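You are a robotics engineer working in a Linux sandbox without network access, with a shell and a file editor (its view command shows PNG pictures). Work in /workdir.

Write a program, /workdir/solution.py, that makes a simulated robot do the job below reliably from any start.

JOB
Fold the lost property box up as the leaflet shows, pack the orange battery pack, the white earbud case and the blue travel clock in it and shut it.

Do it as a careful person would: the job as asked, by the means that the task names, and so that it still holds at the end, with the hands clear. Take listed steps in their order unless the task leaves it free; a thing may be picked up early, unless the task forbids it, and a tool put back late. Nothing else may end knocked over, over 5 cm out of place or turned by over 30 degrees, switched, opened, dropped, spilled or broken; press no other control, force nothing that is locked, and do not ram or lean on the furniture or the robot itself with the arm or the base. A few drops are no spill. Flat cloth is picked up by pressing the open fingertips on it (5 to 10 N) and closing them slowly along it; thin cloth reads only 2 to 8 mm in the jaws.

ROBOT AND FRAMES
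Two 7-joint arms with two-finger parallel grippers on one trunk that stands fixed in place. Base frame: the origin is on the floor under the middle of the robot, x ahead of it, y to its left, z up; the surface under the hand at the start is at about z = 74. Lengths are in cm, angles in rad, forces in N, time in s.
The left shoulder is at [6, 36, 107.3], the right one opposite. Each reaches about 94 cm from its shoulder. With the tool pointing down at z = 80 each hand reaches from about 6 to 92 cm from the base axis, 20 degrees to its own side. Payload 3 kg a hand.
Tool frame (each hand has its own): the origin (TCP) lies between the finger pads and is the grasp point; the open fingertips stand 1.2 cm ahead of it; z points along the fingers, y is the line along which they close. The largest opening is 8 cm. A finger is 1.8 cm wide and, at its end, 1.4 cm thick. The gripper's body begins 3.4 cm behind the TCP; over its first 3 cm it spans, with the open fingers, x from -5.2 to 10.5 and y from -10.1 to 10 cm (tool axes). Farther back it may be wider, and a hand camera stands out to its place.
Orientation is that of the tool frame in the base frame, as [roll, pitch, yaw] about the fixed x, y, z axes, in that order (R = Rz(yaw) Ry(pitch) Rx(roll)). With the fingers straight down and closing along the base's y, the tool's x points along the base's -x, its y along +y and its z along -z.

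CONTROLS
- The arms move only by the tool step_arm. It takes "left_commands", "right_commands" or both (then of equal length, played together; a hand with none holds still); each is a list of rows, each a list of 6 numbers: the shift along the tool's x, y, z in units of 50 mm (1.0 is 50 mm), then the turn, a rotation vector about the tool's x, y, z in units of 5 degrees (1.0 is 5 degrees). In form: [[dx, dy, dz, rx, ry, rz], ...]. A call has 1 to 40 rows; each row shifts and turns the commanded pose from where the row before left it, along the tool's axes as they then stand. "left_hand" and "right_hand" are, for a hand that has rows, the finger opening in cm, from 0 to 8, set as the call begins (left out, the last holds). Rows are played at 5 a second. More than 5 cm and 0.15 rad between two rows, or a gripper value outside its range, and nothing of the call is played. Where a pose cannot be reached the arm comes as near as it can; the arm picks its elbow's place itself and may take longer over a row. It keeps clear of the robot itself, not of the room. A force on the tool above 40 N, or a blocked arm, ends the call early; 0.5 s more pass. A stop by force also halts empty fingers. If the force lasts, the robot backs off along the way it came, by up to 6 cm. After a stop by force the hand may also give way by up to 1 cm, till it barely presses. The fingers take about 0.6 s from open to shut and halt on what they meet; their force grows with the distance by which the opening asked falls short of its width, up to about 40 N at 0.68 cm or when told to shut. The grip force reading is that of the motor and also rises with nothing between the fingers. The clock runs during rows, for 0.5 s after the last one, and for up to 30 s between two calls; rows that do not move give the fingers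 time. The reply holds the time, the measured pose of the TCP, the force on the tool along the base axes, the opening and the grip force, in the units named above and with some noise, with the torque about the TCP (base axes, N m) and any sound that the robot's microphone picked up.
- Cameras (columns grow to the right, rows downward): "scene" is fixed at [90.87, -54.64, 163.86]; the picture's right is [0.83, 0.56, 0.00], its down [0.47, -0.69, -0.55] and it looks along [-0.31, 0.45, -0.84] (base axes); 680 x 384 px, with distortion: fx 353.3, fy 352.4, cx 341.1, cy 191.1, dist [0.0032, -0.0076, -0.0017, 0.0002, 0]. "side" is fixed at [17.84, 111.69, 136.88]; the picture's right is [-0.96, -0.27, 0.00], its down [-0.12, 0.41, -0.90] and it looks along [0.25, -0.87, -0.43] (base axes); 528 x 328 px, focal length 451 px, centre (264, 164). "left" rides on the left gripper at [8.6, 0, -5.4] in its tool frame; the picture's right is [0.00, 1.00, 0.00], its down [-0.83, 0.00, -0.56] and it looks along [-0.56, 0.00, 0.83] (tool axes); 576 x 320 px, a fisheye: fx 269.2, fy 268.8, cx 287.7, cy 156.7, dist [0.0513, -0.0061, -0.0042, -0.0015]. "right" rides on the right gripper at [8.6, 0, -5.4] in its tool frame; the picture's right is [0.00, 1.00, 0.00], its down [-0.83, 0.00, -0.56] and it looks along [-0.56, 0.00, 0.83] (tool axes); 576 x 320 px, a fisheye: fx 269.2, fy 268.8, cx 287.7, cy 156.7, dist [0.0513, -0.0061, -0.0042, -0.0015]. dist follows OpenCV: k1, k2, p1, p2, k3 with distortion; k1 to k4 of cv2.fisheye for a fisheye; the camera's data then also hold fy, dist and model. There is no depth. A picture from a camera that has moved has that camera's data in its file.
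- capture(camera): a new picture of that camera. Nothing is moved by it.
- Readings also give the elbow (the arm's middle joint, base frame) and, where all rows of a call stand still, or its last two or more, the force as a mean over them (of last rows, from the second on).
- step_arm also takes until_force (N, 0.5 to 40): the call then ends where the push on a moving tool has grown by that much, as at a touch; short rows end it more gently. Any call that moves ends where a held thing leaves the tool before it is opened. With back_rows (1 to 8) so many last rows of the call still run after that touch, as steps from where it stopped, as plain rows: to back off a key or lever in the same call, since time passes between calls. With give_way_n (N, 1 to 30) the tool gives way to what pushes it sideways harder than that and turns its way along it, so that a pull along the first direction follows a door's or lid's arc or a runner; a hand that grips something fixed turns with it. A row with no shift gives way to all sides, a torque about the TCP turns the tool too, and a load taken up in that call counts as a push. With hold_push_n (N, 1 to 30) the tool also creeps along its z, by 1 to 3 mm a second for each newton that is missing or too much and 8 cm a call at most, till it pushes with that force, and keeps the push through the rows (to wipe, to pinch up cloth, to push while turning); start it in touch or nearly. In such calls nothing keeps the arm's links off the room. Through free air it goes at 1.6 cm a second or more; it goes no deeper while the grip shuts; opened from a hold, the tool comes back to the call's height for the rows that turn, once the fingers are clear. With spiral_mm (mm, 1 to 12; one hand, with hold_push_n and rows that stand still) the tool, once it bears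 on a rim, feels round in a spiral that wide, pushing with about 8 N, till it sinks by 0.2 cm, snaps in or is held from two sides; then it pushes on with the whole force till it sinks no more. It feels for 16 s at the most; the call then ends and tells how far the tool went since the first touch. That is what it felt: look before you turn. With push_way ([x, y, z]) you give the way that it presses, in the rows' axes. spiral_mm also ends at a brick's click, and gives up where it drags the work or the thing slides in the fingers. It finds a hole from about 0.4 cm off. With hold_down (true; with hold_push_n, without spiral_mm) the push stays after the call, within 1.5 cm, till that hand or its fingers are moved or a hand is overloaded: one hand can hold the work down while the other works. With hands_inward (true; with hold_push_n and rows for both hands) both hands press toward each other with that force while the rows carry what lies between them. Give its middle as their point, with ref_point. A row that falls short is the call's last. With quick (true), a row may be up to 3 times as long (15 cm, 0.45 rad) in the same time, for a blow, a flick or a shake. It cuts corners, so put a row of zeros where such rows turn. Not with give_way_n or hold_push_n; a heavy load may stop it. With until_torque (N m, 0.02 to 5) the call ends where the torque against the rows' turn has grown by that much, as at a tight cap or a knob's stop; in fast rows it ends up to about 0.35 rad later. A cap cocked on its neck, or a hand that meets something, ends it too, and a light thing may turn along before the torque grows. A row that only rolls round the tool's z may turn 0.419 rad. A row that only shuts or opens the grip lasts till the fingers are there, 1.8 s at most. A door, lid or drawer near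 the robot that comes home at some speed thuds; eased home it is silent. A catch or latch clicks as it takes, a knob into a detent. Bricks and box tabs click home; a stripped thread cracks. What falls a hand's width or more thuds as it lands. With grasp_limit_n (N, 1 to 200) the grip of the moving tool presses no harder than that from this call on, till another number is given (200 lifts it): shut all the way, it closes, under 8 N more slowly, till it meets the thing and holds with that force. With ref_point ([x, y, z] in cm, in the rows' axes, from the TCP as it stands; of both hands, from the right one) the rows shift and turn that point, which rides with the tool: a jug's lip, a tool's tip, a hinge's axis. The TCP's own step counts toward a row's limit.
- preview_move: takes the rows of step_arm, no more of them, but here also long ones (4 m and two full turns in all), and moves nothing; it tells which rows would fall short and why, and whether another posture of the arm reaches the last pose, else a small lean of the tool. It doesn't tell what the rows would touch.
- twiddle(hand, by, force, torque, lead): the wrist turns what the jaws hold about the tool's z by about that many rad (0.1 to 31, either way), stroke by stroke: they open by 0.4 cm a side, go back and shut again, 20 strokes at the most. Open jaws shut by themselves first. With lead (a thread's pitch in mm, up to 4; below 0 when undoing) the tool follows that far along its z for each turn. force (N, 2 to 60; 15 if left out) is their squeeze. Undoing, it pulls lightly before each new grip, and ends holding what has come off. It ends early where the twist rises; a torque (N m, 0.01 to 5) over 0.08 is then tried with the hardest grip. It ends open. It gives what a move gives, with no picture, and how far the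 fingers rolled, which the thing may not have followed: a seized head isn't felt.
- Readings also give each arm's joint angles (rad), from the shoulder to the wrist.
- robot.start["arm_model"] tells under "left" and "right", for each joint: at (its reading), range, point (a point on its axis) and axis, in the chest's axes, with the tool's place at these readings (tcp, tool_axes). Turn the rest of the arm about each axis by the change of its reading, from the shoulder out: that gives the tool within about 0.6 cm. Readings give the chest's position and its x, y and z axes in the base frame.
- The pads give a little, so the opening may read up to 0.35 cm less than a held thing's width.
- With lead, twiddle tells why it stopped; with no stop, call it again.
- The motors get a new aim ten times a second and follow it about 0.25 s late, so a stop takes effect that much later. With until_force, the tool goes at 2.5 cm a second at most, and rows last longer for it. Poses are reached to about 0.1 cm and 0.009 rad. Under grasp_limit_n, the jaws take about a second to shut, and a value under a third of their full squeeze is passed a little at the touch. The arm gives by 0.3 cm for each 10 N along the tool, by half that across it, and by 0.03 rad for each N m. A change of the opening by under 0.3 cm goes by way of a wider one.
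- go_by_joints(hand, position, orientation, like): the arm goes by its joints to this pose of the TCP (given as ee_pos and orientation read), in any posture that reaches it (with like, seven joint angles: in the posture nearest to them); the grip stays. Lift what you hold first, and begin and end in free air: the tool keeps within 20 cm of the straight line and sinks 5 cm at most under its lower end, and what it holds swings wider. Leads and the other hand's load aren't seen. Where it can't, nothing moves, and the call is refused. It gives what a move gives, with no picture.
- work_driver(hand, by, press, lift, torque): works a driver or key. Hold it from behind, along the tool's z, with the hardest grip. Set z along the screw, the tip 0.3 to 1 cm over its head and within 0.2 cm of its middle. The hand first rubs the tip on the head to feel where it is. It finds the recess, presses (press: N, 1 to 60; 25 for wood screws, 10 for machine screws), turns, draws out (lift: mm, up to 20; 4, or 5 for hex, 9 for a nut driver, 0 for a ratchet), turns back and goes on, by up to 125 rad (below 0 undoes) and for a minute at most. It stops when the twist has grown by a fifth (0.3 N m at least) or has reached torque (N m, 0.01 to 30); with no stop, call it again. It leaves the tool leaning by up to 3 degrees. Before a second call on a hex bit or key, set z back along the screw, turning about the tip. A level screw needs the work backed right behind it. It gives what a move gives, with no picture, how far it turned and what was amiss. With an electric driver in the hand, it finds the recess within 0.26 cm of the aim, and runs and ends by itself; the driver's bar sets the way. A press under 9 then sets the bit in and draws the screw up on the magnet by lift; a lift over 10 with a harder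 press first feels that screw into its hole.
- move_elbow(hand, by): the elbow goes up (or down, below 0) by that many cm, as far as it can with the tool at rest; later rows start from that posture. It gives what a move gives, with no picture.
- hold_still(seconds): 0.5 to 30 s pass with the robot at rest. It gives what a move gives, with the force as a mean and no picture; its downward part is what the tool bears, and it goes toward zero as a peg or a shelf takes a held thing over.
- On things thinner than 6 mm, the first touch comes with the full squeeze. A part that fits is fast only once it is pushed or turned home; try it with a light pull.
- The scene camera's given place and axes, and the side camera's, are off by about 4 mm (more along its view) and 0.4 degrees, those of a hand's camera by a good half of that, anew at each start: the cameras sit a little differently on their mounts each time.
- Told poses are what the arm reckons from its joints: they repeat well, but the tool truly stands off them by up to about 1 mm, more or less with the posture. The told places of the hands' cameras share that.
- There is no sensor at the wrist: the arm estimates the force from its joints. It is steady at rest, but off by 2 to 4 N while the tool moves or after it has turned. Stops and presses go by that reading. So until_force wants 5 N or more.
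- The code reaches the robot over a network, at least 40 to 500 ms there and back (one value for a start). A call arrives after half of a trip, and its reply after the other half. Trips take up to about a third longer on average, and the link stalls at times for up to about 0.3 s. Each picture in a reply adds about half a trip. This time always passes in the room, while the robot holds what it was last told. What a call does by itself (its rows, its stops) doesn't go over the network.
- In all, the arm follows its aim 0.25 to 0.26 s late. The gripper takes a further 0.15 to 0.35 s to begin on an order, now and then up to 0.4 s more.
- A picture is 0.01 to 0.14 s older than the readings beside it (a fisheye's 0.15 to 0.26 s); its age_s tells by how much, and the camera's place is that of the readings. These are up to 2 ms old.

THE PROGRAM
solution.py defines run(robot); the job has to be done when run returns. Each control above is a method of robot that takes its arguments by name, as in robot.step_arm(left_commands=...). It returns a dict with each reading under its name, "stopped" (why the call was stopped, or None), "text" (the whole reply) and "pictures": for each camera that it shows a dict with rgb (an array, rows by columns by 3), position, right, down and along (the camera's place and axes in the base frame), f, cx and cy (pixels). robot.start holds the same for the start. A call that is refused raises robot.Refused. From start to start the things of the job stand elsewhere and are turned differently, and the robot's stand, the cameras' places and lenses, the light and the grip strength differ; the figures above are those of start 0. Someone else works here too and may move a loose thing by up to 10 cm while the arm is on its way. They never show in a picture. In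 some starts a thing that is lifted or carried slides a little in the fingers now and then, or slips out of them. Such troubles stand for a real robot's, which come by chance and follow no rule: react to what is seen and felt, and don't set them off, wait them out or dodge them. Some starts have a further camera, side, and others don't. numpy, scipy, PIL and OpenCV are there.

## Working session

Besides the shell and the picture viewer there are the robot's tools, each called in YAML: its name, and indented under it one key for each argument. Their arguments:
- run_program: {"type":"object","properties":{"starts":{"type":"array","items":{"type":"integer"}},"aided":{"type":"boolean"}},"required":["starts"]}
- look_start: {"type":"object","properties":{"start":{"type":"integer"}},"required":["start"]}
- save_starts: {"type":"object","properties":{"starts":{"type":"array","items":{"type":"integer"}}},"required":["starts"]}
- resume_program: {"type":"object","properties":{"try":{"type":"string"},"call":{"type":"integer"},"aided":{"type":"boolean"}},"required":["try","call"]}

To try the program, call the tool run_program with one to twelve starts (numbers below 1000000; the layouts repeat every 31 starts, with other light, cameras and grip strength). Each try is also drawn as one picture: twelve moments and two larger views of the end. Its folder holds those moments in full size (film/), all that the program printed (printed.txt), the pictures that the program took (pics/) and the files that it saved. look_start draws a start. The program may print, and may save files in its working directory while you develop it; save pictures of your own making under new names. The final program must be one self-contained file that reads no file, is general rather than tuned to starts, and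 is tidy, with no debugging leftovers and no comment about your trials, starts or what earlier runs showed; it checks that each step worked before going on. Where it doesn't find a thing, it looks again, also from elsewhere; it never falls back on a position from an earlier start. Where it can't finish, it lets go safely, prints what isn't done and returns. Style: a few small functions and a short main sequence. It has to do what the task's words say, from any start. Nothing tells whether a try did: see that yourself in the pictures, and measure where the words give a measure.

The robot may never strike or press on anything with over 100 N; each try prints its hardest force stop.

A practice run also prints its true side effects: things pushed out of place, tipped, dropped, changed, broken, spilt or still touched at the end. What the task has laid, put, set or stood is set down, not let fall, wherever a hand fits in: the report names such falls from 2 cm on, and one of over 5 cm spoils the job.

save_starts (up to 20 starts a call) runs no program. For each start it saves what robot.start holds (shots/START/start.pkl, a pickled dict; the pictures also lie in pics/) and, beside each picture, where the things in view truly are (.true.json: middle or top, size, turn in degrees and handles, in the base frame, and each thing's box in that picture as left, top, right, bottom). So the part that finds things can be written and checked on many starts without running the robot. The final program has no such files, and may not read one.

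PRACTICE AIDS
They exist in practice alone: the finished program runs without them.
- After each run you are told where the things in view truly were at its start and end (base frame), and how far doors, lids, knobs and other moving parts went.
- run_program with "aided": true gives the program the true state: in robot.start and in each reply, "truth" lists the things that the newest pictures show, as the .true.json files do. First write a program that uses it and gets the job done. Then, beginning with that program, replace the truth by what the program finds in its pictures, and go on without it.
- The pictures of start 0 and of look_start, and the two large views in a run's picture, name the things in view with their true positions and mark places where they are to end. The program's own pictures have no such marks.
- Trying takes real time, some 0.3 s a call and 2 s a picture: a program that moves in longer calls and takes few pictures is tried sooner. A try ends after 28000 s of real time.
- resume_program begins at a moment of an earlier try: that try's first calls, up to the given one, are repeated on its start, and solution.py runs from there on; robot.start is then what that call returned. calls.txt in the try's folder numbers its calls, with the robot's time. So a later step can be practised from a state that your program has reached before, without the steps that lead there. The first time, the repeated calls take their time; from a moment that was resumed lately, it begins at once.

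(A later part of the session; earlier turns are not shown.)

```bash
cd /workdir && cat src/a_head.py src/b_arms.py
```

```text
"""Folds the lost property box as its leaflet shows, packs the three things and shuts it.

Lengths are in cm and angles in degrees. Places on the box are (u, v, h): u across it, away from
the robot; v along it, from the lid toward the front wall; h above the table. The hand on the
side of the front wall is the box's front hand, the other one its back hand.
"""
import functools
import itertools
import math
import re

import cv2
import numpy as np
from scipy.optimize import least_squares
from scipy.spatial.transform import Rotation

X, Y, Z = np.eye(3)
HANDS = ('left', 'right')
SIDE = {'left': 1, 'right': -1}
TABLE = 74.0                    # height of the table top
REACH = 78.0                    # level distance from the shoulder that an upright hand reaches well
TIP = (0, 0, 1.2)               # middle of the fingertips, in the tool frame
TOE = (-0.9, 0, 1.2)            # their edge on the side away from the camera
CAMERA = np.array([8.6, 0, -5.4])

HALF_U, HALF_V, WALL, LID, WING = 9.6, 8.45, 5.2, 16.2, 4.5
WING_U, WING_V = 9.2, -23.45
THINGS = {                      # length, width, height
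    'orange battery pack': (8.2, 4.2, 2.0),
    'white earbud case': (5.8, 4.4, 2.2),
    'blue travel clock': (5.2, 5.2, 1.8),
}


class Trouble(Exception):
    """A move or a look did not go as planned; the step may be tried again."""


class Unfinished(Exception):
    """A step could not be done."""


# ---------------------------------------------------------------- geometry

def vec(*values):
    return np.array(values, float)


def unit(v):
    return v / np.linalg.norm(v)


def sin(angle):
    return math.sin(math.radians(angle))


def cos(angle):
    return math.cos(math.radians(angle))


def tan(angle):
    return math.tan(math.radians(angle))


def heading(v):
    return math.degrees(math.atan2(v[1], v[0]))


def wrap(angle, middle=0, period=360):
    return (angle - middle + period / 2) % period + middle - period / 2


def spin(axis, angle):
    return Rotation.from_rotvec(unit(axis) * math.radians(angle)).as_matrix()


def turned(pose, point, axis, angle):
    R = spin(axis, angle)
    return point + R @ (pose[0] - point), R @ pose[1]


def shoulder(hand):
    return vec(6, 36 * SIDE[hand], TABLE)


class Frame:
    """Axes (u, v, h) on the table. They are mirrored where v points to the robot's right."""

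    def __init__(self, origin, course):
        self.origin, self.course = vec(origin[0], origin[1], TABLE), course
        v = vec(cos(course), sin(course), 0)
        self.mirror = 1 if v[1] > 0 else -1
        self.axes = np.column_stack([np.cross(v, Z) * self.mirror, v, Z])
        self.front, self.back = HANDS[::self.mirror]

    def point(self, u, v, h=0):
        return self.origin + self.axes @ vec(u, v, h)

    def place(self, local):
        return self.origin + np.asarray(local) @ self.axes.T

    def toward(self, other, share):
        return Frame(self.origin + (other.origin - self.origin) * share,
                     self.course + wrap(other.course - self.course) * share)

    def near(self, other, distance, angle):
        return (np.linalg.norm(self.origin - other.origin) < distance
                and abs(wrap(self.course - other.course)) < angle)

    def pose(self, u, v, h, cam=180, lu=0, lv=0, at=TIP):
        """The tool's point `at` on (u, v, h), its camera toward `cam`, leaning by lu and lv."""
        z = -unit(self.axes @ vec(tan(lu), tan(lv), 1))
        x = self.axes @ vec(cos(cam), sin(cam), 0)
        x = unit(x - z * (x @ z))
        R = np.column_stack([x, np.cross(z, x), z])
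        return self.point(u, v, h) - R @ (vec(*at) * vec(1, self.mirror, 1)), R


BASE = Frame((0, 0), 90)


# ---------------------------------------------------------------- moving the arms

def split(hand, R):
    """An orientation as a lean and a heading within the range of that hand's wrist."""
    axis = np.cross(-Z, R[:, 2])
    lean = axis * math.acos(min(1.0, -R[2, 2])) / max(np.linalg.norm(axis), 1e-9)
    return lean, wrap(heading(Rotation.from_rotvec(-lean).apply(R[:, 0])), 180 - 45 * SIDE[hand])


def between(hand, a, b, share):
    (lean_a, head_a), (lean_b, head_b) = split(hand, a[1]), split(hand, b[1])
    lean = Rotation.from_rotvec(lean_a + (lean_b - lean_a) * share).as_matrix()
    return a[0] + (b[0] - a[0]) * share, lean @ spin(Z, head_a + (head_b - head_a) * share) @ np.diag([1., -1, -1])


def rows_of(start, path):
    rows = []
    for (p, R), (q, S) in zip([start] + path, path):
        turn = Rotation.from_matrix(R.T @ S).as_rotvec(degrees=True)
        rows.append(np.r_[R.T @ (q - p) / 5, turn / 5].tolist())
    return rows


class Arms:
    """Plays paths of tool poses, each a (position, rotation) pair, and checks that they arrive."""

    def __init__(self, robot):
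        self.robot, self.readings, self.clicks = robot, robot.start, 0
        self.aim, self.last_moved = {}, []
        self.settle(*HANDS)

    def settle(self, *hands):
        self.aim.update({hand: self.pose(hand) for hand in hands})

    def pose(self, hand):
        R = Rotation.from_euler('xyz', self.readings[hand + '_orientation']).as_matrix()
        return vec(*self.readings[hand + '_ee_pos']), R

    def width(self, hand):
        return self.readings[hand + '_gripper_width']

    def call(self, name, **arguments):
        try:
            reply = getattr(self.robot, name)(**arguments)
        except self.robot.Refused as refusal:
            raise Trouble(f'{name} was refused: {refusal}') from None
        if 'left_ee_pos' in reply:
            self.readings = reply
        self.clicks += sum(line.count('click') for line in reply['text'].splitlines() if 'heard' in line)
        return reply

    def wait(self, seconds):
        self.call('hold_still', seconds=seconds)

    def way(self, hand, *poses, step=3.0, turn=7.0):
        """Rows from the present aim through the poses, slowing down before each."""
        a, path = self.aim[hand], []
        for b in poses:
            (lean_a, head_a), (lean_b, head_b) = split(hand, a[1]), split(hand, b[1])
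            angle = math.hypot(math.degrees(np.linalg.norm(lean_b - lean_a)), head_b - head_a)
            length = np.linalg.norm(b[0] - a[0])
            n = max(1, math.ceil(length / step), math.ceil(angle / turn))
            marks = list(range(1, n)) + ([n - 0.4, n - 0.1] if length / n > 1.2 else []) + [n]
            path += [between(hand, a, b, mark / n) for mark in marks]
            a = b
        return path

    def play(self, paths, grip=None, pressing=False, holding=False, slack=0.9, **options):
        """With `pressing`, the hands keep their aim beyond the place where they stand.

        With `holding`, the path is given up when something leaves the fingers.
        Returns whether it ended at a touch that `until_force` asked for.
        """
        self.last_moved = list(paths)
        while any(paths.values()):
            n = min(40, max(map(len, paths.values())))
            parts = {hand: (path + (path[-1:] or [self.aim[hand]]) * n)[:n] for hand, path in paths.items()}
            arguments = {hand + '_commands': rows_of(self.aim[hand], part) for hand, part in parts.items()}
            if grip is not None:
                arguments.update({hand + '_hand': float(min(grip, 8)) for hand in paths})
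            stopped = self.call('step_arm', **arguments, **options)['stopped']
            if stopped and 'as much as was asked' in stopped:
                self.settle(*paths)
                return True
            if stopped and (holding or 'left the tool' not in stopped):
                self.settle(*HANDS)
                raise Trouble(stopped)
            if stopped:
                self.settle(*paths)
                row = min(n, int(re.search(r'row (\d+)', stopped)[1]))
                paths = {hand: self.way(hand, parts[hand][row - 1]) + path[row:] for hand, path in paths.items()}
                continue
            self.aim.update({hand: part[-1] for hand, part in parts.items()})
            miss, hand = max((np.linalg.norm(self.aim[hand][0] - self.pose(hand)[0]), hand) for hand in paths)
            if miss > slack:
                self.settle(*HANDS)
                raise Trouble(f'the {hand} hand fell short by {miss:.1f} cm')
            paths = {hand: path[n:] for hand, path in paths.items()}
        if not pressing:
            self.settle(*paths)
        return False

    def go(self, hand, *poses, grip=None, step=3.0, turn=7.0, **options):
        return self.play({hand: self.way(hand, *poses, step=step, turn=turn)}, grip, **options)

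    def both(self, poses, grip=None):
        self.play({hand: self.way(hand, *route) for hand, route in poses.items()}, grip)

    def grip(self, hand, opening, **options):
        self.play({hand: [self.aim[hand]] * 5}, opening, **options)
        return self.width(hand)

    def shifted(self, hand, by):
        return self.aim[hand][0] + by, self.aim[hand][1]

    def raised(self, hand, height=10):
        return self.shifted(hand, Z * max(0, TABLE + height - self.aim[hand][0][2]))

    def press(self, hand, force, rows=4, **options):
        down = self.aim[hand][1].T @ -Z
        self.play({hand: [self.aim[hand]] * rows}, slack=2.5, hold_push_n=force, push_way=down.tolist(), **options)

    def untwist(self, hand, most=0.6):
        """Undoes the twist that the arm gathers as it works, with the hand in free air."""
        q = self.readings[hand + '_joint angles']
        if abs(q[2]) > most:
            place = self.raised(hand, 20)[0]
            self.call('go_by_joints', hand=hand, position=place.tolist(), orientation=list(self.readings[hand + '_orientation']),
                      like=[q[0] + q[2], abs(q[1]), 0, q[3], 0, abs(q[5]), q[6] + q[4]])
            self.settle(hand)

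    def aside(self, *hands):
        """Raises the hands and takes them out to their own sides."""
        self.both({hand: [self.raised(hand, 15), BASE.pose(48, 44 * SIDE[hand], 24)] for hand in hands})

    def back_off(self):
        """Lets go of any card and draws both hands out along their fingers, the working one first."""
        for hand in sorted(HANDS, key=lambda hand: hand not in self.last_moved):
            for move in (lambda: self.grip(hand, max(2.5, self.width(hand) + 0.9), grasp_limit_n=200),
                         lambda: self.go(hand, self.shifted(hand, -self.aim[hand][1][:, 2] * 5), step=1, slack=3),
                         lambda: self.untwist(hand, 1.6),
                         lambda: self.go(hand, self.raised(hand, 15))):
                try:
                    move()
                except Trouble as trouble:
                    print(f'while backing off: {trouble}')
```

```bash
cd /workdir && cat src/c_see.py
```

```text
# ---------------------------------------------------------------- the shape of the box

def strip(half, v0, v1, half1=None):
    return [(-half, v0), (half, v0), (half1 or half, v1), (-(half1 or half), v1)]


def make_panels():
    """Each panel's parent, a point of its crease, its outward way and its outline, lying flat."""
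    panels = {
        'floor': (None, (0, 0), (0, 1), strip(HALF_U, -HALF_V, HALF_V)),
        'front wall': ('floor', (0, HALF_V), (0, 1), strip(9.5, HALF_V, 13.65)),
        'wall top': ('front wall', (0, 13.65), (0, 1), strip(9.1, 13.65, 14.13)),
        'inner wall': ('wall top', (0, 14.13), (0, 1), strip(9.1, 14.13, 19.1)),
        'back wall': ('floor', (0, -HALF_V), (0, -1), strip(9.5, -HALF_V, -13.68)),
        'lid': ('back wall', (0, -13.68), (0, -1), strip(WING_U, -13.68, -29.88)),
        'flap': ('lid', (0, -29.88), (0, -1), strip(8.7, -29.88, -34.4, 7.6)),
    }
    wing = [(9.2, -14.2), (10.9, -15.0), (12.4, -16.7), (13.7, -19.1), (13.7, -27.8), (9.2, -29.4)]
    ear = [(9.75, 8.23), (14.7, 8.23), (14.7, 12.2), (13.7, 14.1), (9.75, 14.1)]
    for s, side in SIDES.items():
        wall = [(9.6, -8.23), (14.8, -8.23), (14.8, 8.23), (9.6, 8.23)]
        panels[f'{side} side'] = ('floor', (s * HALF_U, 0), (s, 0), [(s * u, v) for u, v in wall])
        panels[f'{side} wing'] = ('lid', (s * WING_U, 0), (s, 0), [(s * u, v) for u, v in wing])
        for e, end in ENDS.items():
            panels[f'{side} {end} ear'] = (f'{side} side', (0, e * 8.23), (0, e), [(s * u, e * v) for u, v in ear])
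    return panels


def rim(corners):
    """Points along an outline in the middle of the card's thickness, and the outline's way there."""
    points, ways = [], []
    for a, b in zip(corners, corners[1:] + corners[:1]):
        a, b = vec(*a, 0.1), vec(*b, 0.1)
        n = max(1, round(np.linalg.norm(b - a) / 0.7))
        points += [a + (b - a) * k / n for k in range(n)]
        ways += [unit(b - a) * (k > 0) for k in range(n)]
    return np.array(points), np.array(ways)


SIDES, ENDS = {-1: 'near', 1: 'far'}, {-1: 'back', 1: 'front'}
PANELS = make_panels()
RIMS = {name: rim(panel[3]) for name, panel in PANELS.items()}


def folded(angles):
    """Each panel's rim points, rim ways and normal in (u, v, h) with the creases at these angles."""
    moves, shapes = {None: (np.eye(3), np.zeros(3))}, {}
    for name, (parent, spot, outward, _) in PANELS.items():
        R, pivot = spin(np.cross(vec(*outward, 0), Z), angles.get(name, 0)), vec(*spot, 0.1)
        P, shift = moves[parent]
        R, shift = moves[name] = P @ R, shift + P @ (pivot - R @ pivot)
        shapes[name] = RIMS[name][0] @ R.T + shift, RIMS[name][1] @ R.T, R[:, 2]
    return shapes


# ---------------------------------------------------------------- pictures

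def sample(image, pixels):
    grid = np.atleast_2d(pixels[..., 0]).astype(np.float32), np.atleast_2d(pixels[..., 1]).astype(np.float32)
    out = cv2.remap(image, *grid, cv2.INTER_LINEAR)
    return out.reshape(pixels.shape[:-1] + image.shape[2:])


class View:
    """A picture with its camera. Colours are told as ratios to the colour of the table."""

    def __init__(self, picture, offset=(0,) * 6, tool=None, opening=8.0):
        self.data, self.offset = picture, np.array(offset, float)
        self.axes = np.column_stack([picture[key] for key in ('right', 'down', 'along')])
        self.rgb = picture['rgb'].astype(np.float32) + 3
        self.usable = np.zeros(self.rgb.shape[:2], np.float32)
        self.usable[2:-2, 2:-2] = self.rgb[2:-2, 2:-2].max(2) > 10
        if tool is not None:
            self.hide_gripper(tool, opening)
        smooth = cv2.GaussianBlur(self.rgb, (0, 0), 0.9)
        ratio = np.log(smooth / self.table_colour(smooth))
        self.rgb /= self.table_colour(smooth)
        self.warm, self.red = ratio[..., 0] - ratio[..., 2], ratio[..., 0] - ratio[..., 1]
        self.light = ratio.mean(2)
        self.tone = np.dstack([self.light, self.warm])
        self.card = np.clip((self.warm - 0.12) / 0.26, 0, 1) * (self.warm < 0.95)

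    def hide_gripper(self, tool, opening):
        for s in (-1, 1):
            finger = [(x, s * (opening / 2 + y), z) for x in (-1.3, 1.3) for z, out in ((1.5, 1.9), (-3.4, 3.4)) for y in (-0.3, out)]
            body = [(x, s * y, -3.2) for x in (-3, 2.6) for y in np.linspace(0, 10.5, 8)]
            for part in (finger, body):
                pixels = self.project(tool[0] + np.array(part) @ tool[1].T, np.zeros(6), 1.7)
                cv2.fillConvexPoly(self.usable, cv2.convexHull(pixels.astype(np.int32)), 0)

    def table_colour(self, smooth):
        pixels = self.project(level_grid((42, 84), (-60, 60), 0, 0.7)).reshape(-1, 2)
        colours = sample(smooth, pixels)[sample(self.usable, pixels) > 0.99]
        if len(colours) < 50:
            colours = smooth[self.usable > 0]
        warm = np.log(colours[:, 0] / colours[:, 2])
        plain = colours[abs(warm - np.percentile(warm, 15)) < 0.1]
        return np.median(plain / plain.mean(1, keepdims=True), 0) * np.median(plain)

    def project(self, points, offset=None, widest=1.15):
        offset = self.offset if offset is None else offset
        local = ((points - self.data['position']) @ self.axes - offset[:3]) @ Rotation.from_rotvec(offset[3:], degrees=True).as_matrix()
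        radius = np.hypot(local[..., 0], local[..., 1]) + 1e-9
        t = np.arctan2(radius, local[..., 2])
        k = np.r_[self.data.get('dist', []), np.zeros(5)]
        if self.data.get('model') == 'fisheye':
            bent = np.minimum(t, 1.2)
            out = t * (1 + sum(k[i] * bent ** (2 * i + 2) for i in range(4)))
        else:
            out = np.tan(np.minimum(t, widest))
            out = out * (1 + k[0] * np.minimum(out, 1.4) ** 2 + k[1] * np.minimum(out, 1.4) ** 4)
        scale = np.where(t < widest, out, 3.0) / radius
        focal = vec(self.data['f'], self.data.get('fy', self.data['f']))
        return local[..., :2] * scale[..., None] * focal + vec(self.data['cx'], self.data['cy'])

    def flat(self, image, grid):
        """The image as it falls on a grid of points, and where it is seen at all."""
        pixels = self.project(grid)
        return sample(image, pixels), sample(self.usable, pixels) > 0.99

    def silhouette(self, box, shapes):
        mask = np.zeros(self.usable.shape, np.uint8)
        for points, _, _ in shapes.values():
            cv2.fillPoly(mask, [np.round(self.project(box.place(points)) * 16).astype(np.int32)], 255, cv2.LINE_AA, 4)
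        return mask.astype(np.float32) / 255


def level_grid(xs, ys, height, density):
    """Points on a level plane; rows run with x and columns with y."""
    x, y = np.meshgrid(*(np.arange(a, b, 1 / density) for a, b in (xs, ys)), indexing='ij')
    return np.dstack([x, y, np.full_like(x, TABLE + height)])


PLAN_DENSITY = 2
PLAN = level_grid((20, 115), (-90, 90), 0, PLAN_DENSITY)


def take(arms, hand, offset):
    arms.wait(0.5)
    picture = arms.call('capture', camera=hand)['pictures'][hand]
    return View(picture, offset, arms.pose(hand), arms.width(hand))


def camera_over(frame, u, v, h, pitch=15, cam=180):
    return frame.pose(u, v, h, cam, -pitch * cos(cam), -pitch * sin(cam), CAMERA)


# ---------------------------------------------------------------- finding the table

def first_line(views, grid):
    """A point of the first row of the grid along which the colour changes from end to end."""
    changes = []
    for view in views:
        colour, seen = view.flat(np.log(cv2.GaussianBlur(view.rgb, (0, 0), 0.8) + 0.05), grid)
        seen &= cv2.dilate(view.flat(view.warm, grid)[0], np.ones((7, 3))) < 0.36
        colour = cv2.blur(colour, (5, 1))
        changes.append(np.ma.array(np.linalg.norm(colour[4:] - colour[:-4], axis=2), mask=~(seen[4:] & seen[:-4])))
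    changes = np.ma.hstack(changes)
    strength = np.ma.median(changes, 1).filled(0) * (changes.count(1) > 30)
    first = np.argmax(strength > max(0.045, 0.45 * strength.max()))
    return grid[2 + first + strength[first:first + 5].argmax(), 0]


def find_edge(views, box):
    """The x of the table's near edge."""
    return first_line(views, level_grid((25, box.origin[0]), (-44, 54), 0, 4)[::-1])[0]


def free_table(views, box, edge):
    """The cells of the plan that show bare table: plain ground that joins the blank without a line between."""
    across = level_grid((edge + 2, edge + 26), (44, 90), 0, 4).transpose(1, 0, 2)
    left, right = first_line(views[0::2], across)[1], first_line(views[1::2], across * vec(1, -1, 1))[1]
    lines = seen = False
    for view in views:
        colour, visible = view.flat(cv2.GaussianBlur(np.log(view.rgb + 0.05), (0, 0), 1.2), PLAN)
        change = cv2.morphologyEx(colour, cv2.MORPH_GRADIENT, np.ones((3, 3))).max(2)
        visible = cv2.erode(visible.astype(np.uint8), np.ones((3, 3))) > 0
        lines, seen = lines | visible & (change > 0.1), seen | visible
    on_table = (PLAN[..., 0] > edge + 1) & (PLAN[..., 1] < left - 1) & (PLAN[..., 1] > right + 1)
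    plain = cv2.morphologyEx((seen & ~lines & on_table).astype(np.uint8), cv2.MORPH_OPEN, np.ones((7, 7)))
    _, regions = cv2.connectedComponents(plain, connectivity=4)
    blank = footprint(box, folded({}), PLAN)
    beside = cv2.dilate(blank, np.ones((15, 15))) > blank
    return np.isin(regions, regions[beside]) & (plain > 0)


# ---------------------------------------------------------------- finding the box

def footprint(box, shapes, grid):
    mask = np.zeros(grid.shape[:2], np.uint8)
    cell = grid[1, 0, 0] - grid[0, 0, 0]
    for points, _, _ in shapes.values():
        cells = (box.place(points) - grid[0, 0])[:, 1::-1] / cell
        cv2.fillPoly(mask, [np.round(cells * 16).astype(np.int32)], 1, cv2.LINE_8, 4)
    return mask


def search_box(views, angles, courses):
    """The place and course at which the box's outline best covers the card seen from above."""
    grid = level_grid((-10, 140), (-105, 105), 0.2, 1.5)
    votes, count = 0, 0
    for view in views:
        card, seen = view.flat(view.card, grid)
        votes, count = votes + (2 * card - 1) * seen, count + seen
    votes = (votes / np.maximum(count, 1)).astype(np.float32)
    window, shapes, best = level_grid((-40, 40), (-40, 40), 0, 1.5), folded(angles), (-np.inf, None)
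    for course in courses:
        inside = footprint(Frame((0, 0), course), shapes, window)
        template = 2.0 * inside - cv2.dilate(inside, np.ones((7, 7), np.uint8))
        _, score, _, (column, row) = cv2.minMaxLoc(cv2.matchTemplate(votes, template.astype(np.float32), cv2.TM_CCORR))
        if score > best[0]:
            best = score, Frame(grid[row, column] - window[0, 0], course)
    return best[1]


def match_rim(view, box, shapes, trusted, span):
    """Pairs points of the box's outline with the card's edge, sought within `span` pixels."""
    points, ways = (np.vstack([shapes[name][i] for name in trusted]) for i in (0, 1))
    normals = np.vstack([np.tile(shapes[name][2], (len(shapes[name][0]), 1)) for name in trusted])
    pixels = view.project(box.place(points))
    along = view.project(box.place(points + ways * 0.2)) - pixels
    length = np.linalg.norm(along, axis=1)
    out = along[:, ::-1] * vec(1, -1) / (length[:, None] + 1e-9)
    mask = view.silhouette(box, shapes)
    sense = sample(mask, pixels - 3.5 * out) - sample(mask, pixels + 3.5 * out)
    out *= np.sign(sense)[:, None]
    face = ((view.project(box.place(points + normals * 0.1)) - pixels) * out).sum(1)
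    points = points + normals * 0.1 * np.sign(face)[:, None]
    keep = (abs(sense) > 0.95) & (length > 0.4) & (sample(view.usable, pixels) > 0.99)
    points, pixels, out = points[keep], pixels[keep], out[keep]
    if not keep.any():
        return points, pixels, out, 0
    steps = np.arange(-span - 5, span + 5.1, 0.5)
    lines = pixels[:, None] + steps[:, None] * out[:, None]
    card, seen = sample(view.card, lines), sample(view.usable, lines)
    brown = sample(view.rgb[..., 0] - view.rgb[..., 2], lines)
    drop = cv2.filter2D(card, -1, np.r_[np.ones(7), 0, -np.ones(7)][None] / 7)
    at = 10 + (drop - 0.01 * abs(steps))[:, 10:-10].argmax(1)
    each = np.arange(len(at))
    around = (each[:, None], at[:, None] + np.arange(-9, 10))
    inner, outer = brown[around][:, :4].mean(1), brown[around][:, -4:].mean(1)
    shift = steps[at] + 5.5 * ((brown[around][:, 4:-4].mean(1) - outer) / np.maximum(inner - outer, 0.05) - 0.5)
    found = (drop[each, at] > 0.55) & (seen[around].min(1) > 0.99)
    return points[found], (pixels + shift[:, None] * out)[found], out[found], len(at)


def fit_box(views, box, angles, trusted, calibrate=False):
    """Refines the box's place, and with `calibrate` the seat of the views' camera on its mount.

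    Returns the box and the share of its outline that was found where it should be.
    """
    shapes = folded(angles)
    for span in (20, 10, 4, 3):
        matches = [match_rim(view, box, shapes, trusted, span) for view in views]
        if sum(len(match[0]) for match in matches) < 15:
            return box, 0.0

        def errors(x):
            moved = Frame(box.origin[:2] + x[:2], box.course + x[2])
            offset = x[3:] if calibrate else None
            return np.concatenate([((view.project(moved.place(points), offset) - edges) * out).sum(1)
                                   for view, (points, edges, out, _) in zip(views, matches)])

        def with_prior(x):
            return np.r_[errors(x), x[:3] * 0.05, x[3:] * 2]

        start = np.r_[np.zeros(3), views[0].offset if calibrate else []]
        x = least_squares(with_prior, start, loss='cauchy', f_scale=span / 4, diff_step=None).x
        share = (abs(errors(x)) < 2).sum() / sum(match[3] for match in matches)
        box = Frame(box.origin[:2] + x[:2], box.course + x[2])
        for view in views if calibrate else ():
            view.offset = x[3:]
    return box, share


def edge_strength(view, box, shape):
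    """How strongly the picture changes across a panel's outline, summed along it."""
    pixels = view.project(box.place(shape[0]))
    along = view.project(box.place(shape[0] + shape[1] * 0.2)) - pixels
    across = along[:, ::-1] * vec(1, -1) / (np.linalg.norm(along, axis=1, keepdims=True) + 0.3)
    change = np.linalg.norm(sample(view.tone, pixels + 1.5 * across) - sample(view.tone, pixels - 1.5 * across), axis=1)
    return (np.minimum(change, 0.3) * (sample(view.usable, pixels) > 0.99)).sum()


def mismatch(view, box, shapes):
    """The number of pixels in which the box's silhouette and the card seen differ."""
    return (abs(view.silhouette(box, shapes) - view.card) * view.usable).sum()


def sticking_out(view, box, angles):
    """The area of card seen close beside the box's silhouette, as a share of the silhouette."""
    mask = view.silhouette(box, folded(angles))
    ring = cv2.dilate(mask, np.ones((41, 41))) - cv2.dilate(mask, np.ones((11, 11)))
    return (ring * view.card * view.usable).sum() / (mask.sum() + 1)


def fit_creases(views, box, angles, ranges):
    """The angles of some creases at which the box best agrees with the pictures."""
    @functools.cache
    def agreement(values):
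        shapes = folded({**angles, **dict(zip(ranges, values))})
        return sum(sum(edge_strength(view, box, shapes[name]) for name in ranges) - 0.004 * mismatch(view, box, shapes)
                   for view in views)

    best = max(itertools.product(*(range(a, b + 1, 2 if len(ranges) == 1 else 10) for a, b in ranges.values())), key=agreement)
    for step in (4, 4, 2, 2, 1):
        best = max(itertools.product(*((value - step, value, value + step) for value in best)), key=agreement)
    return dict(zip(ranges, best))


# ---------------------------------------------------------------- finding the things

def thing_colour(view, name):
    if 'orange' in name:
        return (view.warm > 0.85) & (view.red > 0.33)
    if 'blue' in name:
        return view.warm < -0.28
    plain = (abs(view.warm) < 0.2) * view.usable
    level = cv2.blur(view.light * plain, (151, 151)) / (cv2.blur(plain, (151, 151)) + 1e-3)
    return (view.light - level > 0.17) & (view.warm > -0.12) & (view.warm < 0.26)


def find_thing(view, name, xs, ys, floor=0.0):
    """The best match for the thing within the bounds: (misfit, middle, course of its length)."""
    length, width, height = THINGS[name]
    colour = cv2.morphologyEx(thing_colour(view, name).astype(np.uint8), cv2.MORPH_OPEN, np.ones((3, 3), np.uint8))
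    colour = cv2.morphologyEx(colour, cv2.MORPH_CLOSE, np.ones((5, 5), np.uint8))
    top, foot = level_grid(xs, ys, floor + height - 0.25, 5), level_grid(xs, ys, floor + 0.35, 5)
    found = []
    for contour in cv2.findContours(colour, cv2.RETR_EXTERNAL, cv2.CHAIN_APPROX_SIMPLE)[0]:
        if not 100 < cv2.contourArea(cv2.convexHull(contour)) < 40000:
            continue
        blob = cv2.fillConvexPoly(np.zeros(colour.shape, np.float32), cv2.convexHull(contour), 1)
        cells = np.argwhere((view.flat(blob, top)[0] > 0.5) & (view.flat(blob, foot)[0] > 0.5)).astype(np.float32)
        if len(cells) < 150:
            continue
        middle, size, angle = cv2.minAreaRect(cells)
        ring = (cv2.dilate(blob, np.ones((15, 15))) - cv2.dilate(blob, np.ones((7, 7)))) * view.usable > 0
        misfit = abs(max(size) / 5 - length) + abs(min(size) / 5 - width)
        misfit += 6 * colour[ring].sum() / (ring.sum() + 1) + 4 * max(0, 0.9 - len(cells) / (size[0] * size[1] + 1))
        misfit += 20 * (1 - view.usable[cv2.dilate(blob, np.ones((5, 5))) > 0].mean())
        found.append((misfit, top[0, 0] * vec(1, 1, 0) + vec(middle[0] / 5, middle[1] / 5, TABLE), angle + 90 * (size[0] < size[1])))
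    return min(found, key=lambda match: match[0], default=(np.inf, None, None))
```

```bash
cd /workdir && cat src/d_steps.py
```

```text
# ---------------------------------------------------------------- handling the card

class Hinge:
    """A point on a panel's crease, and the edge of a shut hand's fingertips that works the panel."""

    def __init__(self, box, u, v, outward, cam, lv=0):
        self.box, self.spot, self.cam, self.lv = box, vec(u, v), cam, lv
        self.outward = vec(cos(outward), sin(outward))
        self.toe = (-0.9 * cos(outward - cam), 0, 1.2)

    def pose(self, out, h, lean):
        lu, lv = self.outward * lean
        return self.box.pose(*(self.spot + self.outward * out), h, self.cam, lu, lv + self.lv, self.toe)

    def arc(self, angle, radius, lean):
        """On the panel's underside when the panel is folded up by that angle."""
        return self.pose(radius * cos(angle) + 0.1 * sin(angle), 0.1 + radius * sin(angle) - 0.1 * cos(angle), lean)


def hold_down(arms, hand, box, u, v, *attitude):
    arms.go(hand, arms.raised(hand), box.pose(u, v, 9, *attitude), grip=0)
    arms.go(hand, box.pose(u, v, 1.0, *attitude))
    arms.press(hand, 23, hold_down=True)


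def ease_up(arms, hand):
    arms.go(hand, arms.shifted(hand, Z * 2.5), step=0.3, slack=2.5)
    arms.go(hand, arms.raised(hand, 12))


def pinch(arms, hand, pose_at, height, opening, thickness):
    """Comes down over an upright wall and grips it."""
    arms.go(hand, arms.raised(hand), pose_at(9), grip=opening)
    arms.go(hand, pose_at(height))
    width = arms.grip(hand, 0, grasp_limit_n=200)
    if not thickness[0] < width < thickness[1]:
        raise Trouble(f'the {hand} hand holds {width:.2f} cm where it expected a wall')


def pinch_side(arms, hand, box, side, end, flare=0):
    def pose_at(h):
        return box.pose(side * (HALF_U + (h - 0.1) * tan(flare)), 5.8 * end, h, 180 - 90 * end, flare * side, 22 * end)
    pinch(arms, hand, pose_at, 3.2, 4.5, (0.05, 0.5))


def pinch_front(arms, box, lean=0):
    pinch(arms, box.front, lambda h: box.pose(0, 8.2, h, 180, lean), 3.0, 4, (0.4, 1.0))


def let_go(arms, hand, opening=4):
    arms.grip(hand, opening)
    arms.go(hand, arms.raised(hand, 12))


def tipping(arms, hand, box, u, angle):
    """The path of a hand that holds the box and tips it about the line at u on the table."""
    axis = np.cross(Z, box.axes[:, 0] * np.sign(u))
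    return [turned(arms.aim[hand], box.point(u, 0), axis, t) for t in np.linspace(0, angle, 2 + int(angle / 3))]


def reach_under(arms, hand, hinge, length):
    """Brings the fingertips under a panel that stands out over the table's edge."""
    arms.go(hand, arms.raised(hand), hinge.pose(length + 1.8, 9, 25), hinge.pose(length + 1.8, -2.3, 25),
            hinge.pose(length - 0.8, -2.3, 25), grip=0)


def crease(arms, hand, hinge, length, over, overhanging, lean=10):
    """Folds a panel well past upright and keeps it there a while, since it springs back."""
    def pose(out, h):
        return hinge.pose(out, h, lean * np.clip(1 - out / (length - 1.3), 0, 1))

    def arc(t):
        radius = length - 1.2
        return pose(radius * cos(t) + 0.1 * sin(t), 0.1 + radius * sin(t) - 0.1 * cos(t))

    if overhanging:
        reach_under(arms, hand, hinge, length)
        rise = [hinge.arc(t, length - np.interp(t, [0, 90], [0.8, 1.2]), np.interp(t, [0, 90], [25, lean]))
                for t in range(-15, 91, 15)]
    else:
        arms.go(hand, arms.raised(hand), pose(length + 0.8, 9), pose(length + 0.8, 0.45), grip=0)
        rise = [pose((length - 0.1) * cos(t), max(0.45, length * sin(t) - 1.1)) for t in range(15, 86, 10)]
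    arms.go(hand, *rise, step=1.5)
    arms.go(hand, *map(arc, np.linspace(90, over, 9)), step=1.0)
    arms.wait(5)
    arms.go(hand, *map(arc, np.linspace(over, 70, 7)), pose(length - 1.3, length - 1), pose(length - 1.3, 10), step=1.5)


def leaning_in(hand, point, cam):
    """A pose with the fingertips on the point, leaning toward the shoulder where it is far out."""
    away = (point - shoulder(hand))[:2]
    lean = min(25.0, max(0.0, np.linalg.norm(away) - REACH) * 2.8)
    return BASE.pose(point[0], point[1], point[2] - TABLE, cam, *(-unit(away) * lean))


def drag_spot(hand, box, goal, v, edge):
    def room(u):
        ends = [frame.point(u, v) for frame in (box, goal)]
        return min(min(p[0] - edge, REACH + 3 - np.linalg.norm(p - shoulder(hand))) for p in ends) - 0.3 * abs(u)
    return max(range(-6, 7, 2), key=room), v


def drag(arms, box, goal, edge):
    """Slides the flat blank to the goal under a fingertip of each hand."""
    spots = {box.front: drag_spot(box.front, box, goal, 5.5, edge), box.back: drag_spot(box.back, box, goal, -25.5, edge)}

    def poses(frame, h):
        return {hand: leaning_in(hand, frame.point(*spot, h), 180) for hand, spot in spots.items()}

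    arms.both({hand: [arms.raised(hand, 15), poses(box, 14)[hand], poses(box, 0.8)[hand]] for hand in spots}, grip=0)
    arms.play({hand: arms.way(hand, pose, step=0.1) for hand, pose in poses(box, -0.1).items()}, pressing=True)
    n = 2 + int(max(np.linalg.norm(box.point(*spot) - goal.point(*spot)) for spot in spots.values()) / 0.8)
    path = [poses(box.toward(goal, k / n), -0.1) for k in range(1, n + 1)]
    arms.play({hand: [step[hand] for step in path] for hand in spots}, pressing=True)
    arms.both({hand: [arms.shifted(hand, Z * 3)] for hand in spots})


def carry_box(arms, hand, box, goal):
    """Slides the box to the goal by the wall that the hand holds."""
    angle, shift = wrap(goal.course - box.course), goal.origin - box.origin
    n = 2 + int(max(np.linalg.norm(shift), abs(angle)) / 2)
    path = []
    for k in range(1, n + 1):
        share = (1 - cos(180 * k / n)) / 2
        p, R = turned(arms.aim[hand], box.origin, Z, angle * share)
        path.append((p + shift * share + Z * 0.15 * min(1, 5 * share, 5 - 5 * share), R))
    arms.play({hand: path})


# ---------------------------------------------------------------- the folds

def start_far_side(arms, box, extra):
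    """Holds the far side flat and lifts the rest, so that the side stays a little off the table."""
    front, back = box.front, box.back
    arms.both({front: [arms.raised(front), box.pose(-10, 14, 13, 90)], back: [arms.raised(back), box.pose(10, -14, 13, 230)]})
    hinge, length = Hinge(box, HALF_U, 3, 180, 0), 2 * HALF_U + WALL
    reach_under(arms, front, hinge, length)
    hold_down(arms, back, box, HALF_U + 2.7, -7, 250, 10, -8)
    lift = [hinge.arc(t, length - 0.8, 25) for t in np.linspace(-4, 36 + extra, 14)]
    arms.go(front, *lift)
    arms.wait(3)
    arms.go(front, *lift[:3:-1], hinge.pose(length + 3, 2, 25))
    ease_up(arms, back)


def fold_side(arms, box, side, over):
    """Side 1 is the far one, side -1 the near one, which stands out over the table's edge."""
    holder, worker = (box.front, box.back)[::side]
    arms.both({worker: [arms.raised(worker), box.pose(15 * side, -13 * side, 12, 90 + 90 * side)],
               holder: [arms.raised(holder), box.pose(-7 * side, 15 * side, 12, 180 - 90 * side)]})
    hold_down(arms, holder, box, *{1: (-7, 6, 90, 12, 13), -1: (6, -7.5, 270, 0, -18)}[side])
    crease(arms, worker, Hinge(box, HALF_U * side, -7.3 * side, 90 - 90 * side, 90 + 90 * side, -3 * side), WALL, over, side < 0)
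    ease_up(arms, holder)


def fold_ear(arms, box, side, end, over):
    """Swings an ear in while the other hand steadies the side that it hangs on."""
    worker, holder = (box.front, box.back)[::end]
    cam = 180 - 70 * end

    def pose(t, gap, h=3.0):
        facing = cos(cam) * side * cos(t) + sin(cam) * end * sin(t)
        off = gap + 0.1 + 0.9 * abs(facing) + 1.8 * math.sqrt(max(0, 1 - facing ** 2))
        return box.pose(side * (9.85 - 4 * sin(t) + off * cos(t)), end * (8.03 + 4 * cos(t) + off * sin(t)), h, cam,
                        np.interp(t, [0, 60], [-8, 0]) if side > 0 else 0, 10 * end)

    arms.go(worker, arms.raised(worker), pose(-25, 1.5, 10), grip=0)
    pinch_side(arms, holder, box, side, -end, 5)
    arms.go(worker, pose(-25, 1.5))
    arms.go(worker, *[pose(t, 0) for t in np.linspace(-12, over, 14)], step=1.2)
    arms.wait(5)
    arms.go(worker, *[pose(t, 0.3) for t in np.linspace(over, 55, 7)], step=1.5)
    arms.go(worker, arms.raised(worker, 12))
    let_go(arms, holder)


def scoop(arms, hand, holder, box, hinge, length):
    """The holder tips the box, so that the other hand gets under the end of a flat panel."""
    up = tipping(arms, holder, box, -HALF_U, 18)
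    arms.go(hand, arms.raised(hand, 12), hinge.pose(length + 3, 12, 28), hinge.pose(length + 3, 2.6, 28), grip=0)
    arms.play({holder: up})
    arms.go(hand, hinge.pose(length - 1.2, 2.6, 28))
    arms.play({holder: up[::-1]})


def raise_front_wall(arms, box):
    hinge = Hinge(box, 7, HALF_V, 90, 90)
    scoop(arms, box.front, box.back, box, hinge, 10.65)
    arms.go(box.front, *[hinge.arc(t, 9.75 - t / 180, 28 - t / 9) for t in range(22, 93, 7)], step=1.5)
    arms.wait(3)
    arms.go(box.front, hinge.pose(9, 9, 10), step=1.5)


def roll_inner_wall(arms, box):
    """One finger backs the front wall while the other rolls the inner wall over and down."""
    def pose(v, h, lean, opening=5.6):
        return box.pose(-1, v, h, 180, 0, lean, (0, (opening - 0.4) / 2, 1.2))

    hand = box.front
    arms.go(hand, arms.raised(hand, 13), pose(26, 12, 20), pose(26, 2.5, 43), grip=5.6)
    for place in ((18, 2.5, 43), (15, 4.6, 43), (12, 4.8, 43), (10, 4.5, 43), (8.65, 4.2, 43), (8.65, 3.9, 31), (8.65, 3.6, 20)):
        arms.go(hand, pose(*place), step=1.0, turn=4)
    for place in ((8.65, 3.1, 15, 5.1), (8.65, 2.6, 10, 4.6), (8.65, 2.2, 7, 4.0), (8.65, 1.9, 5, 3.4),
                  (8.65, 1.9, 2, 2.6), (8.6, 1.9, 0, 1.8), (8.6, 1.9, 0, 1.1)):
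        path = [between(hand, arms.aim[hand], pose(*place), share) for share in (1 / 3, 2 / 3, 1, 1)]
        arms.play({hand: path}, place[3], grasp_limit_n=25)
    arms.grip(hand, 0, grasp_limit_n=30)


def press_tabs_home(arms, box, clicks):
    """The fingers push the double wall down, and slide on till the palm presses it, till the tabs click."""
    hand = box.front
    for depth in (0.5, 0.25, 0.1, 0.1):
        arms.grip(hand, 0, grasp_limit_n=5)
        try:
            arms.go(hand, box.pose(-1, 8.2, depth), step=0.05, pressing=True, slack=2.5)
            if arms.clicks < clicks:
                arms.wait(6)
            arms.go(hand, (arms.pose(hand)[0], arms.aim[hand][1]), step=0.15)
        except Trouble as trouble:
            print(f'pressing the tabs home: {trouble}')
        if arms.clicks >= clicks:
            break
        arms.grip(hand, 0, grasp_limit_n=200)
    let_go(arms, hand, 3)


def raise_back_wall(arms, box):
    """Swings the back wall up with the lid on it, while the front hand holds the front wall."""
    hinge, length = Hinge(box, 6, -HALF_V, 270, 270), 25.95
    pinch_front(arms, box)
    scoop(arms, box.back, box.front, box, hinge, length)
    sweep = [hinge.arc(t, length - 1.3 - t / 75, 28 + t * 14 / 90) for t in range(10, 91, 10)]
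    arms.go(box.back, *sweep, step=2)
    arms.wait(4)
    arms.go(box.back, *sweep[:0:-1], hinge.pose(30, 9, 32), hinge.pose(30, 26, 30), step=2)
    let_go(arms, box.front)


def fold_flap(arms, box, rise):
    """Grips the flap of the raised lid and folds it while laying the lid back on the table."""
    def pose(rise, angle, out=2.8):
        v = -HALF_V - 21.35 * cos(rise) - out * cos(rise + angle)
        return box.pose(0, v, 0.1 + 21.35 * sin(rise) + out * sin(rise + angle), 180, 0, rise + angle - 90)

    hand = box.back
    pinch_front(arms, box)
    arms.go(hand, pose(rise, 0, 8), grip=8)
    arms.go(hand, pose(rise, 0))
    if arms.grip(hand, 0) < 0.05:
        raise Trouble('the flap is not between the fingers')
    arms.go(hand, *[pose(rise + (2 - rise) * k, 120 * k) for k in np.linspace(0, 1, 12)], holding=True)
    arms.wait(5)
    arms.go(hand, pose(2, 105), pose(2, 90), pose(2, 75))
    arms.grip(hand, 5)
    arms.go(hand, pose(2, 75, 9), arms.raised(hand, 14))
    let_go(arms, box.front)


def start_far_wing(arms, box, extra):
    """Holds the far wing flat and tips the box, so that the wing stays a little off the table."""
    pinch_front(arms, box, -10)
    hold_down(arms, box.back, box, WING_U + 2.3, WING_V, 250, 10, -8)
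    up = tipping(arms, box.front, box, 9.5, 43 + extra)
    arms.play({box.front: up})
    arms.wait(3)
    arms.play({box.front: up[::-1]})
    ease_up(arms, box.back)
    let_go(arms, box.front)


def fold_wing(arms, box, side, over):
    front, back = box.front, box.back
    cam = 90 + 90 * side
    arms.both({back: [arms.raised(back, 13), box.pose(13 * side, WING_V - 12, 14, cam)],
               front: [arms.raised(front, 13), box.pose(-6.5 * side, WING_V + 13, 13, 110)]})
    hold_down(arms, front, box, *{1: (-6, -15.3, 135, -4, 6), -1: (7, -16, 100, 6, 10)}[side])
    crease(arms, back, Hinge(box, WING_U * side, WING_V - 3, 90 - 90 * side, cam, -3), WING, over, side < 0, 16 - 3 * side)
    ease_up(arms, front)


def lid_point(angle, out, off=0.0):
    """(v, h) on the lid when it has swung by that angle; the back wall stands up first."""
    wall = min(90, 0.76 * angle)
    return vec(-HALF_V - 5.23 * cos(wall) - out * cos(angle) - off * sin(angle),
               0.1 + 5.23 * sin(wall) + out * sin(angle) - off * cos(angle))


def behind_lid(box, angle, gap=0.1):
    lu = np.interp(angle, [130, 157], [0, 8])
    out, lean = np.interp(angle, [72, 100, 135], [10, 12, 12.5]), np.interp(angle, [100, 150, 170], [42, 35, 31])
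    return box.pose(2, *lid_point(angle, out, gap), 270, lu, -lean, TOE)


def lift_lid(arms, box, start):
    """The front hand lifts the lid by its flap, and the back hand takes it over."""
    def on_flap(angle, out=2.9):
        way = angle + np.interp(angle, [2, 30], [88, 68])
        return box.pose(-3, *(lid_point(angle, LID) + out * vec(-cos(way), sin(way))), 180, 0, way - 90, (0, 0, 0))

    front, back = box.front, box.back
    arms.aside(back)
    arms.go(front, arms.raised(front, 15), on_flap(start, 13), grip=8)
    arms.go(front, on_flap(start))
    if arms.grip(front, 0) < 0.05:
        raise Trouble('the flap is not between the fingers')
    arms.go(front, *map(on_flap, np.linspace(start, 80, 13)), holding=True)
    arms.go(back, behind_lid(box, 80, 14), behind_lid(box, 80, 0.3), grip=0)
    arms.grip(front, 3)
    arms.go(front, on_flap(80, 10))
    swing_lid(arms, box, [behind_lid(box, t) for t in np.linspace(80, 135, 10)])


def take_up_lid(arms, box):
    """For a lid that has sprung back half way: the back wall has to stand before the wings come down."""
    def behind_wall(gap, h):
        return box.pose(2, -HALF_V - gap, h, 270, 0, -42, TOE)

    arms.aside(box.back)
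    arms.go(box.back, behind_wall(16, 14), behind_wall(8, 4.4), grip=0)
    swing_lid(arms, box, [behind_wall(4, 4.4), behind_wall(0.2, 4.4), behind_wall(0.2, 5.6), behind_lid(box, 135)])


def swing_lid(arms, box, path):
    """The back hand swings the lid on, while the front hand keeps the box from sliding."""
    def before_wall(gap):
        return box.pose(0, 8.65 + gap, 4.2, 90, 0, 30, TOE)

    arms.go(box.front, box.pose(0, 14, 22, 135, 0, 30), box.pose(0, 14, 12, 90, 0, 30), before_wall(3), before_wall(0), grip=7)
    arms.go(box.back, *path, step=1.2)
    arms.go(box.front, before_wall(6))


def tuck_flap(arms, box):
    """The front hand bends the flap in while the back hand lowers the lid."""
    def toe(v, h):
        return box.pose(-1.5, v, h, 90, -10, 36, TOE)

    front, back = box.front, box.back
    arms.go(front, toe(16, 10), grip=0)
    arms.go(back, *[behind_lid(box, t) for t in np.linspace(135, 157, 6)], step=2)
    arms.go(front, toe(11, 9.8), toe(9, 9.2), toe(7.5, 8.6), toe(6.2, 8.4), step=0.7)
    angles, marks = np.linspace(157, 167, 8), [157, 164, 167]
    arms.play({back: [behind_lid(box, t) for t in angles],
               front: [toe(np.interp(t, marks, [6.2, 6.6, 7.0]), np.interp(t, marks, [8.4, 7.3, 7.0])) for t in angles]})
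    arms.go(front, toe(19, 13))
    arms.go(back, *[behind_lid(box, t) for t in np.linspace(167, 171, 4)])
    ease_up(arms, back)


def press_lid(arms, box):
    hand = box.front
    arms.go(hand, arms.raised(hand, 14), box.pose(0, 5.8, 13, 90), box.pose(0, 5.8, 9, 90), grip=0)
    arms.go(hand, box.pose(0, 5.8, 5.35, 90), step=0.2)
    arms.wait(2)
    ease_up(arms, hand)
```

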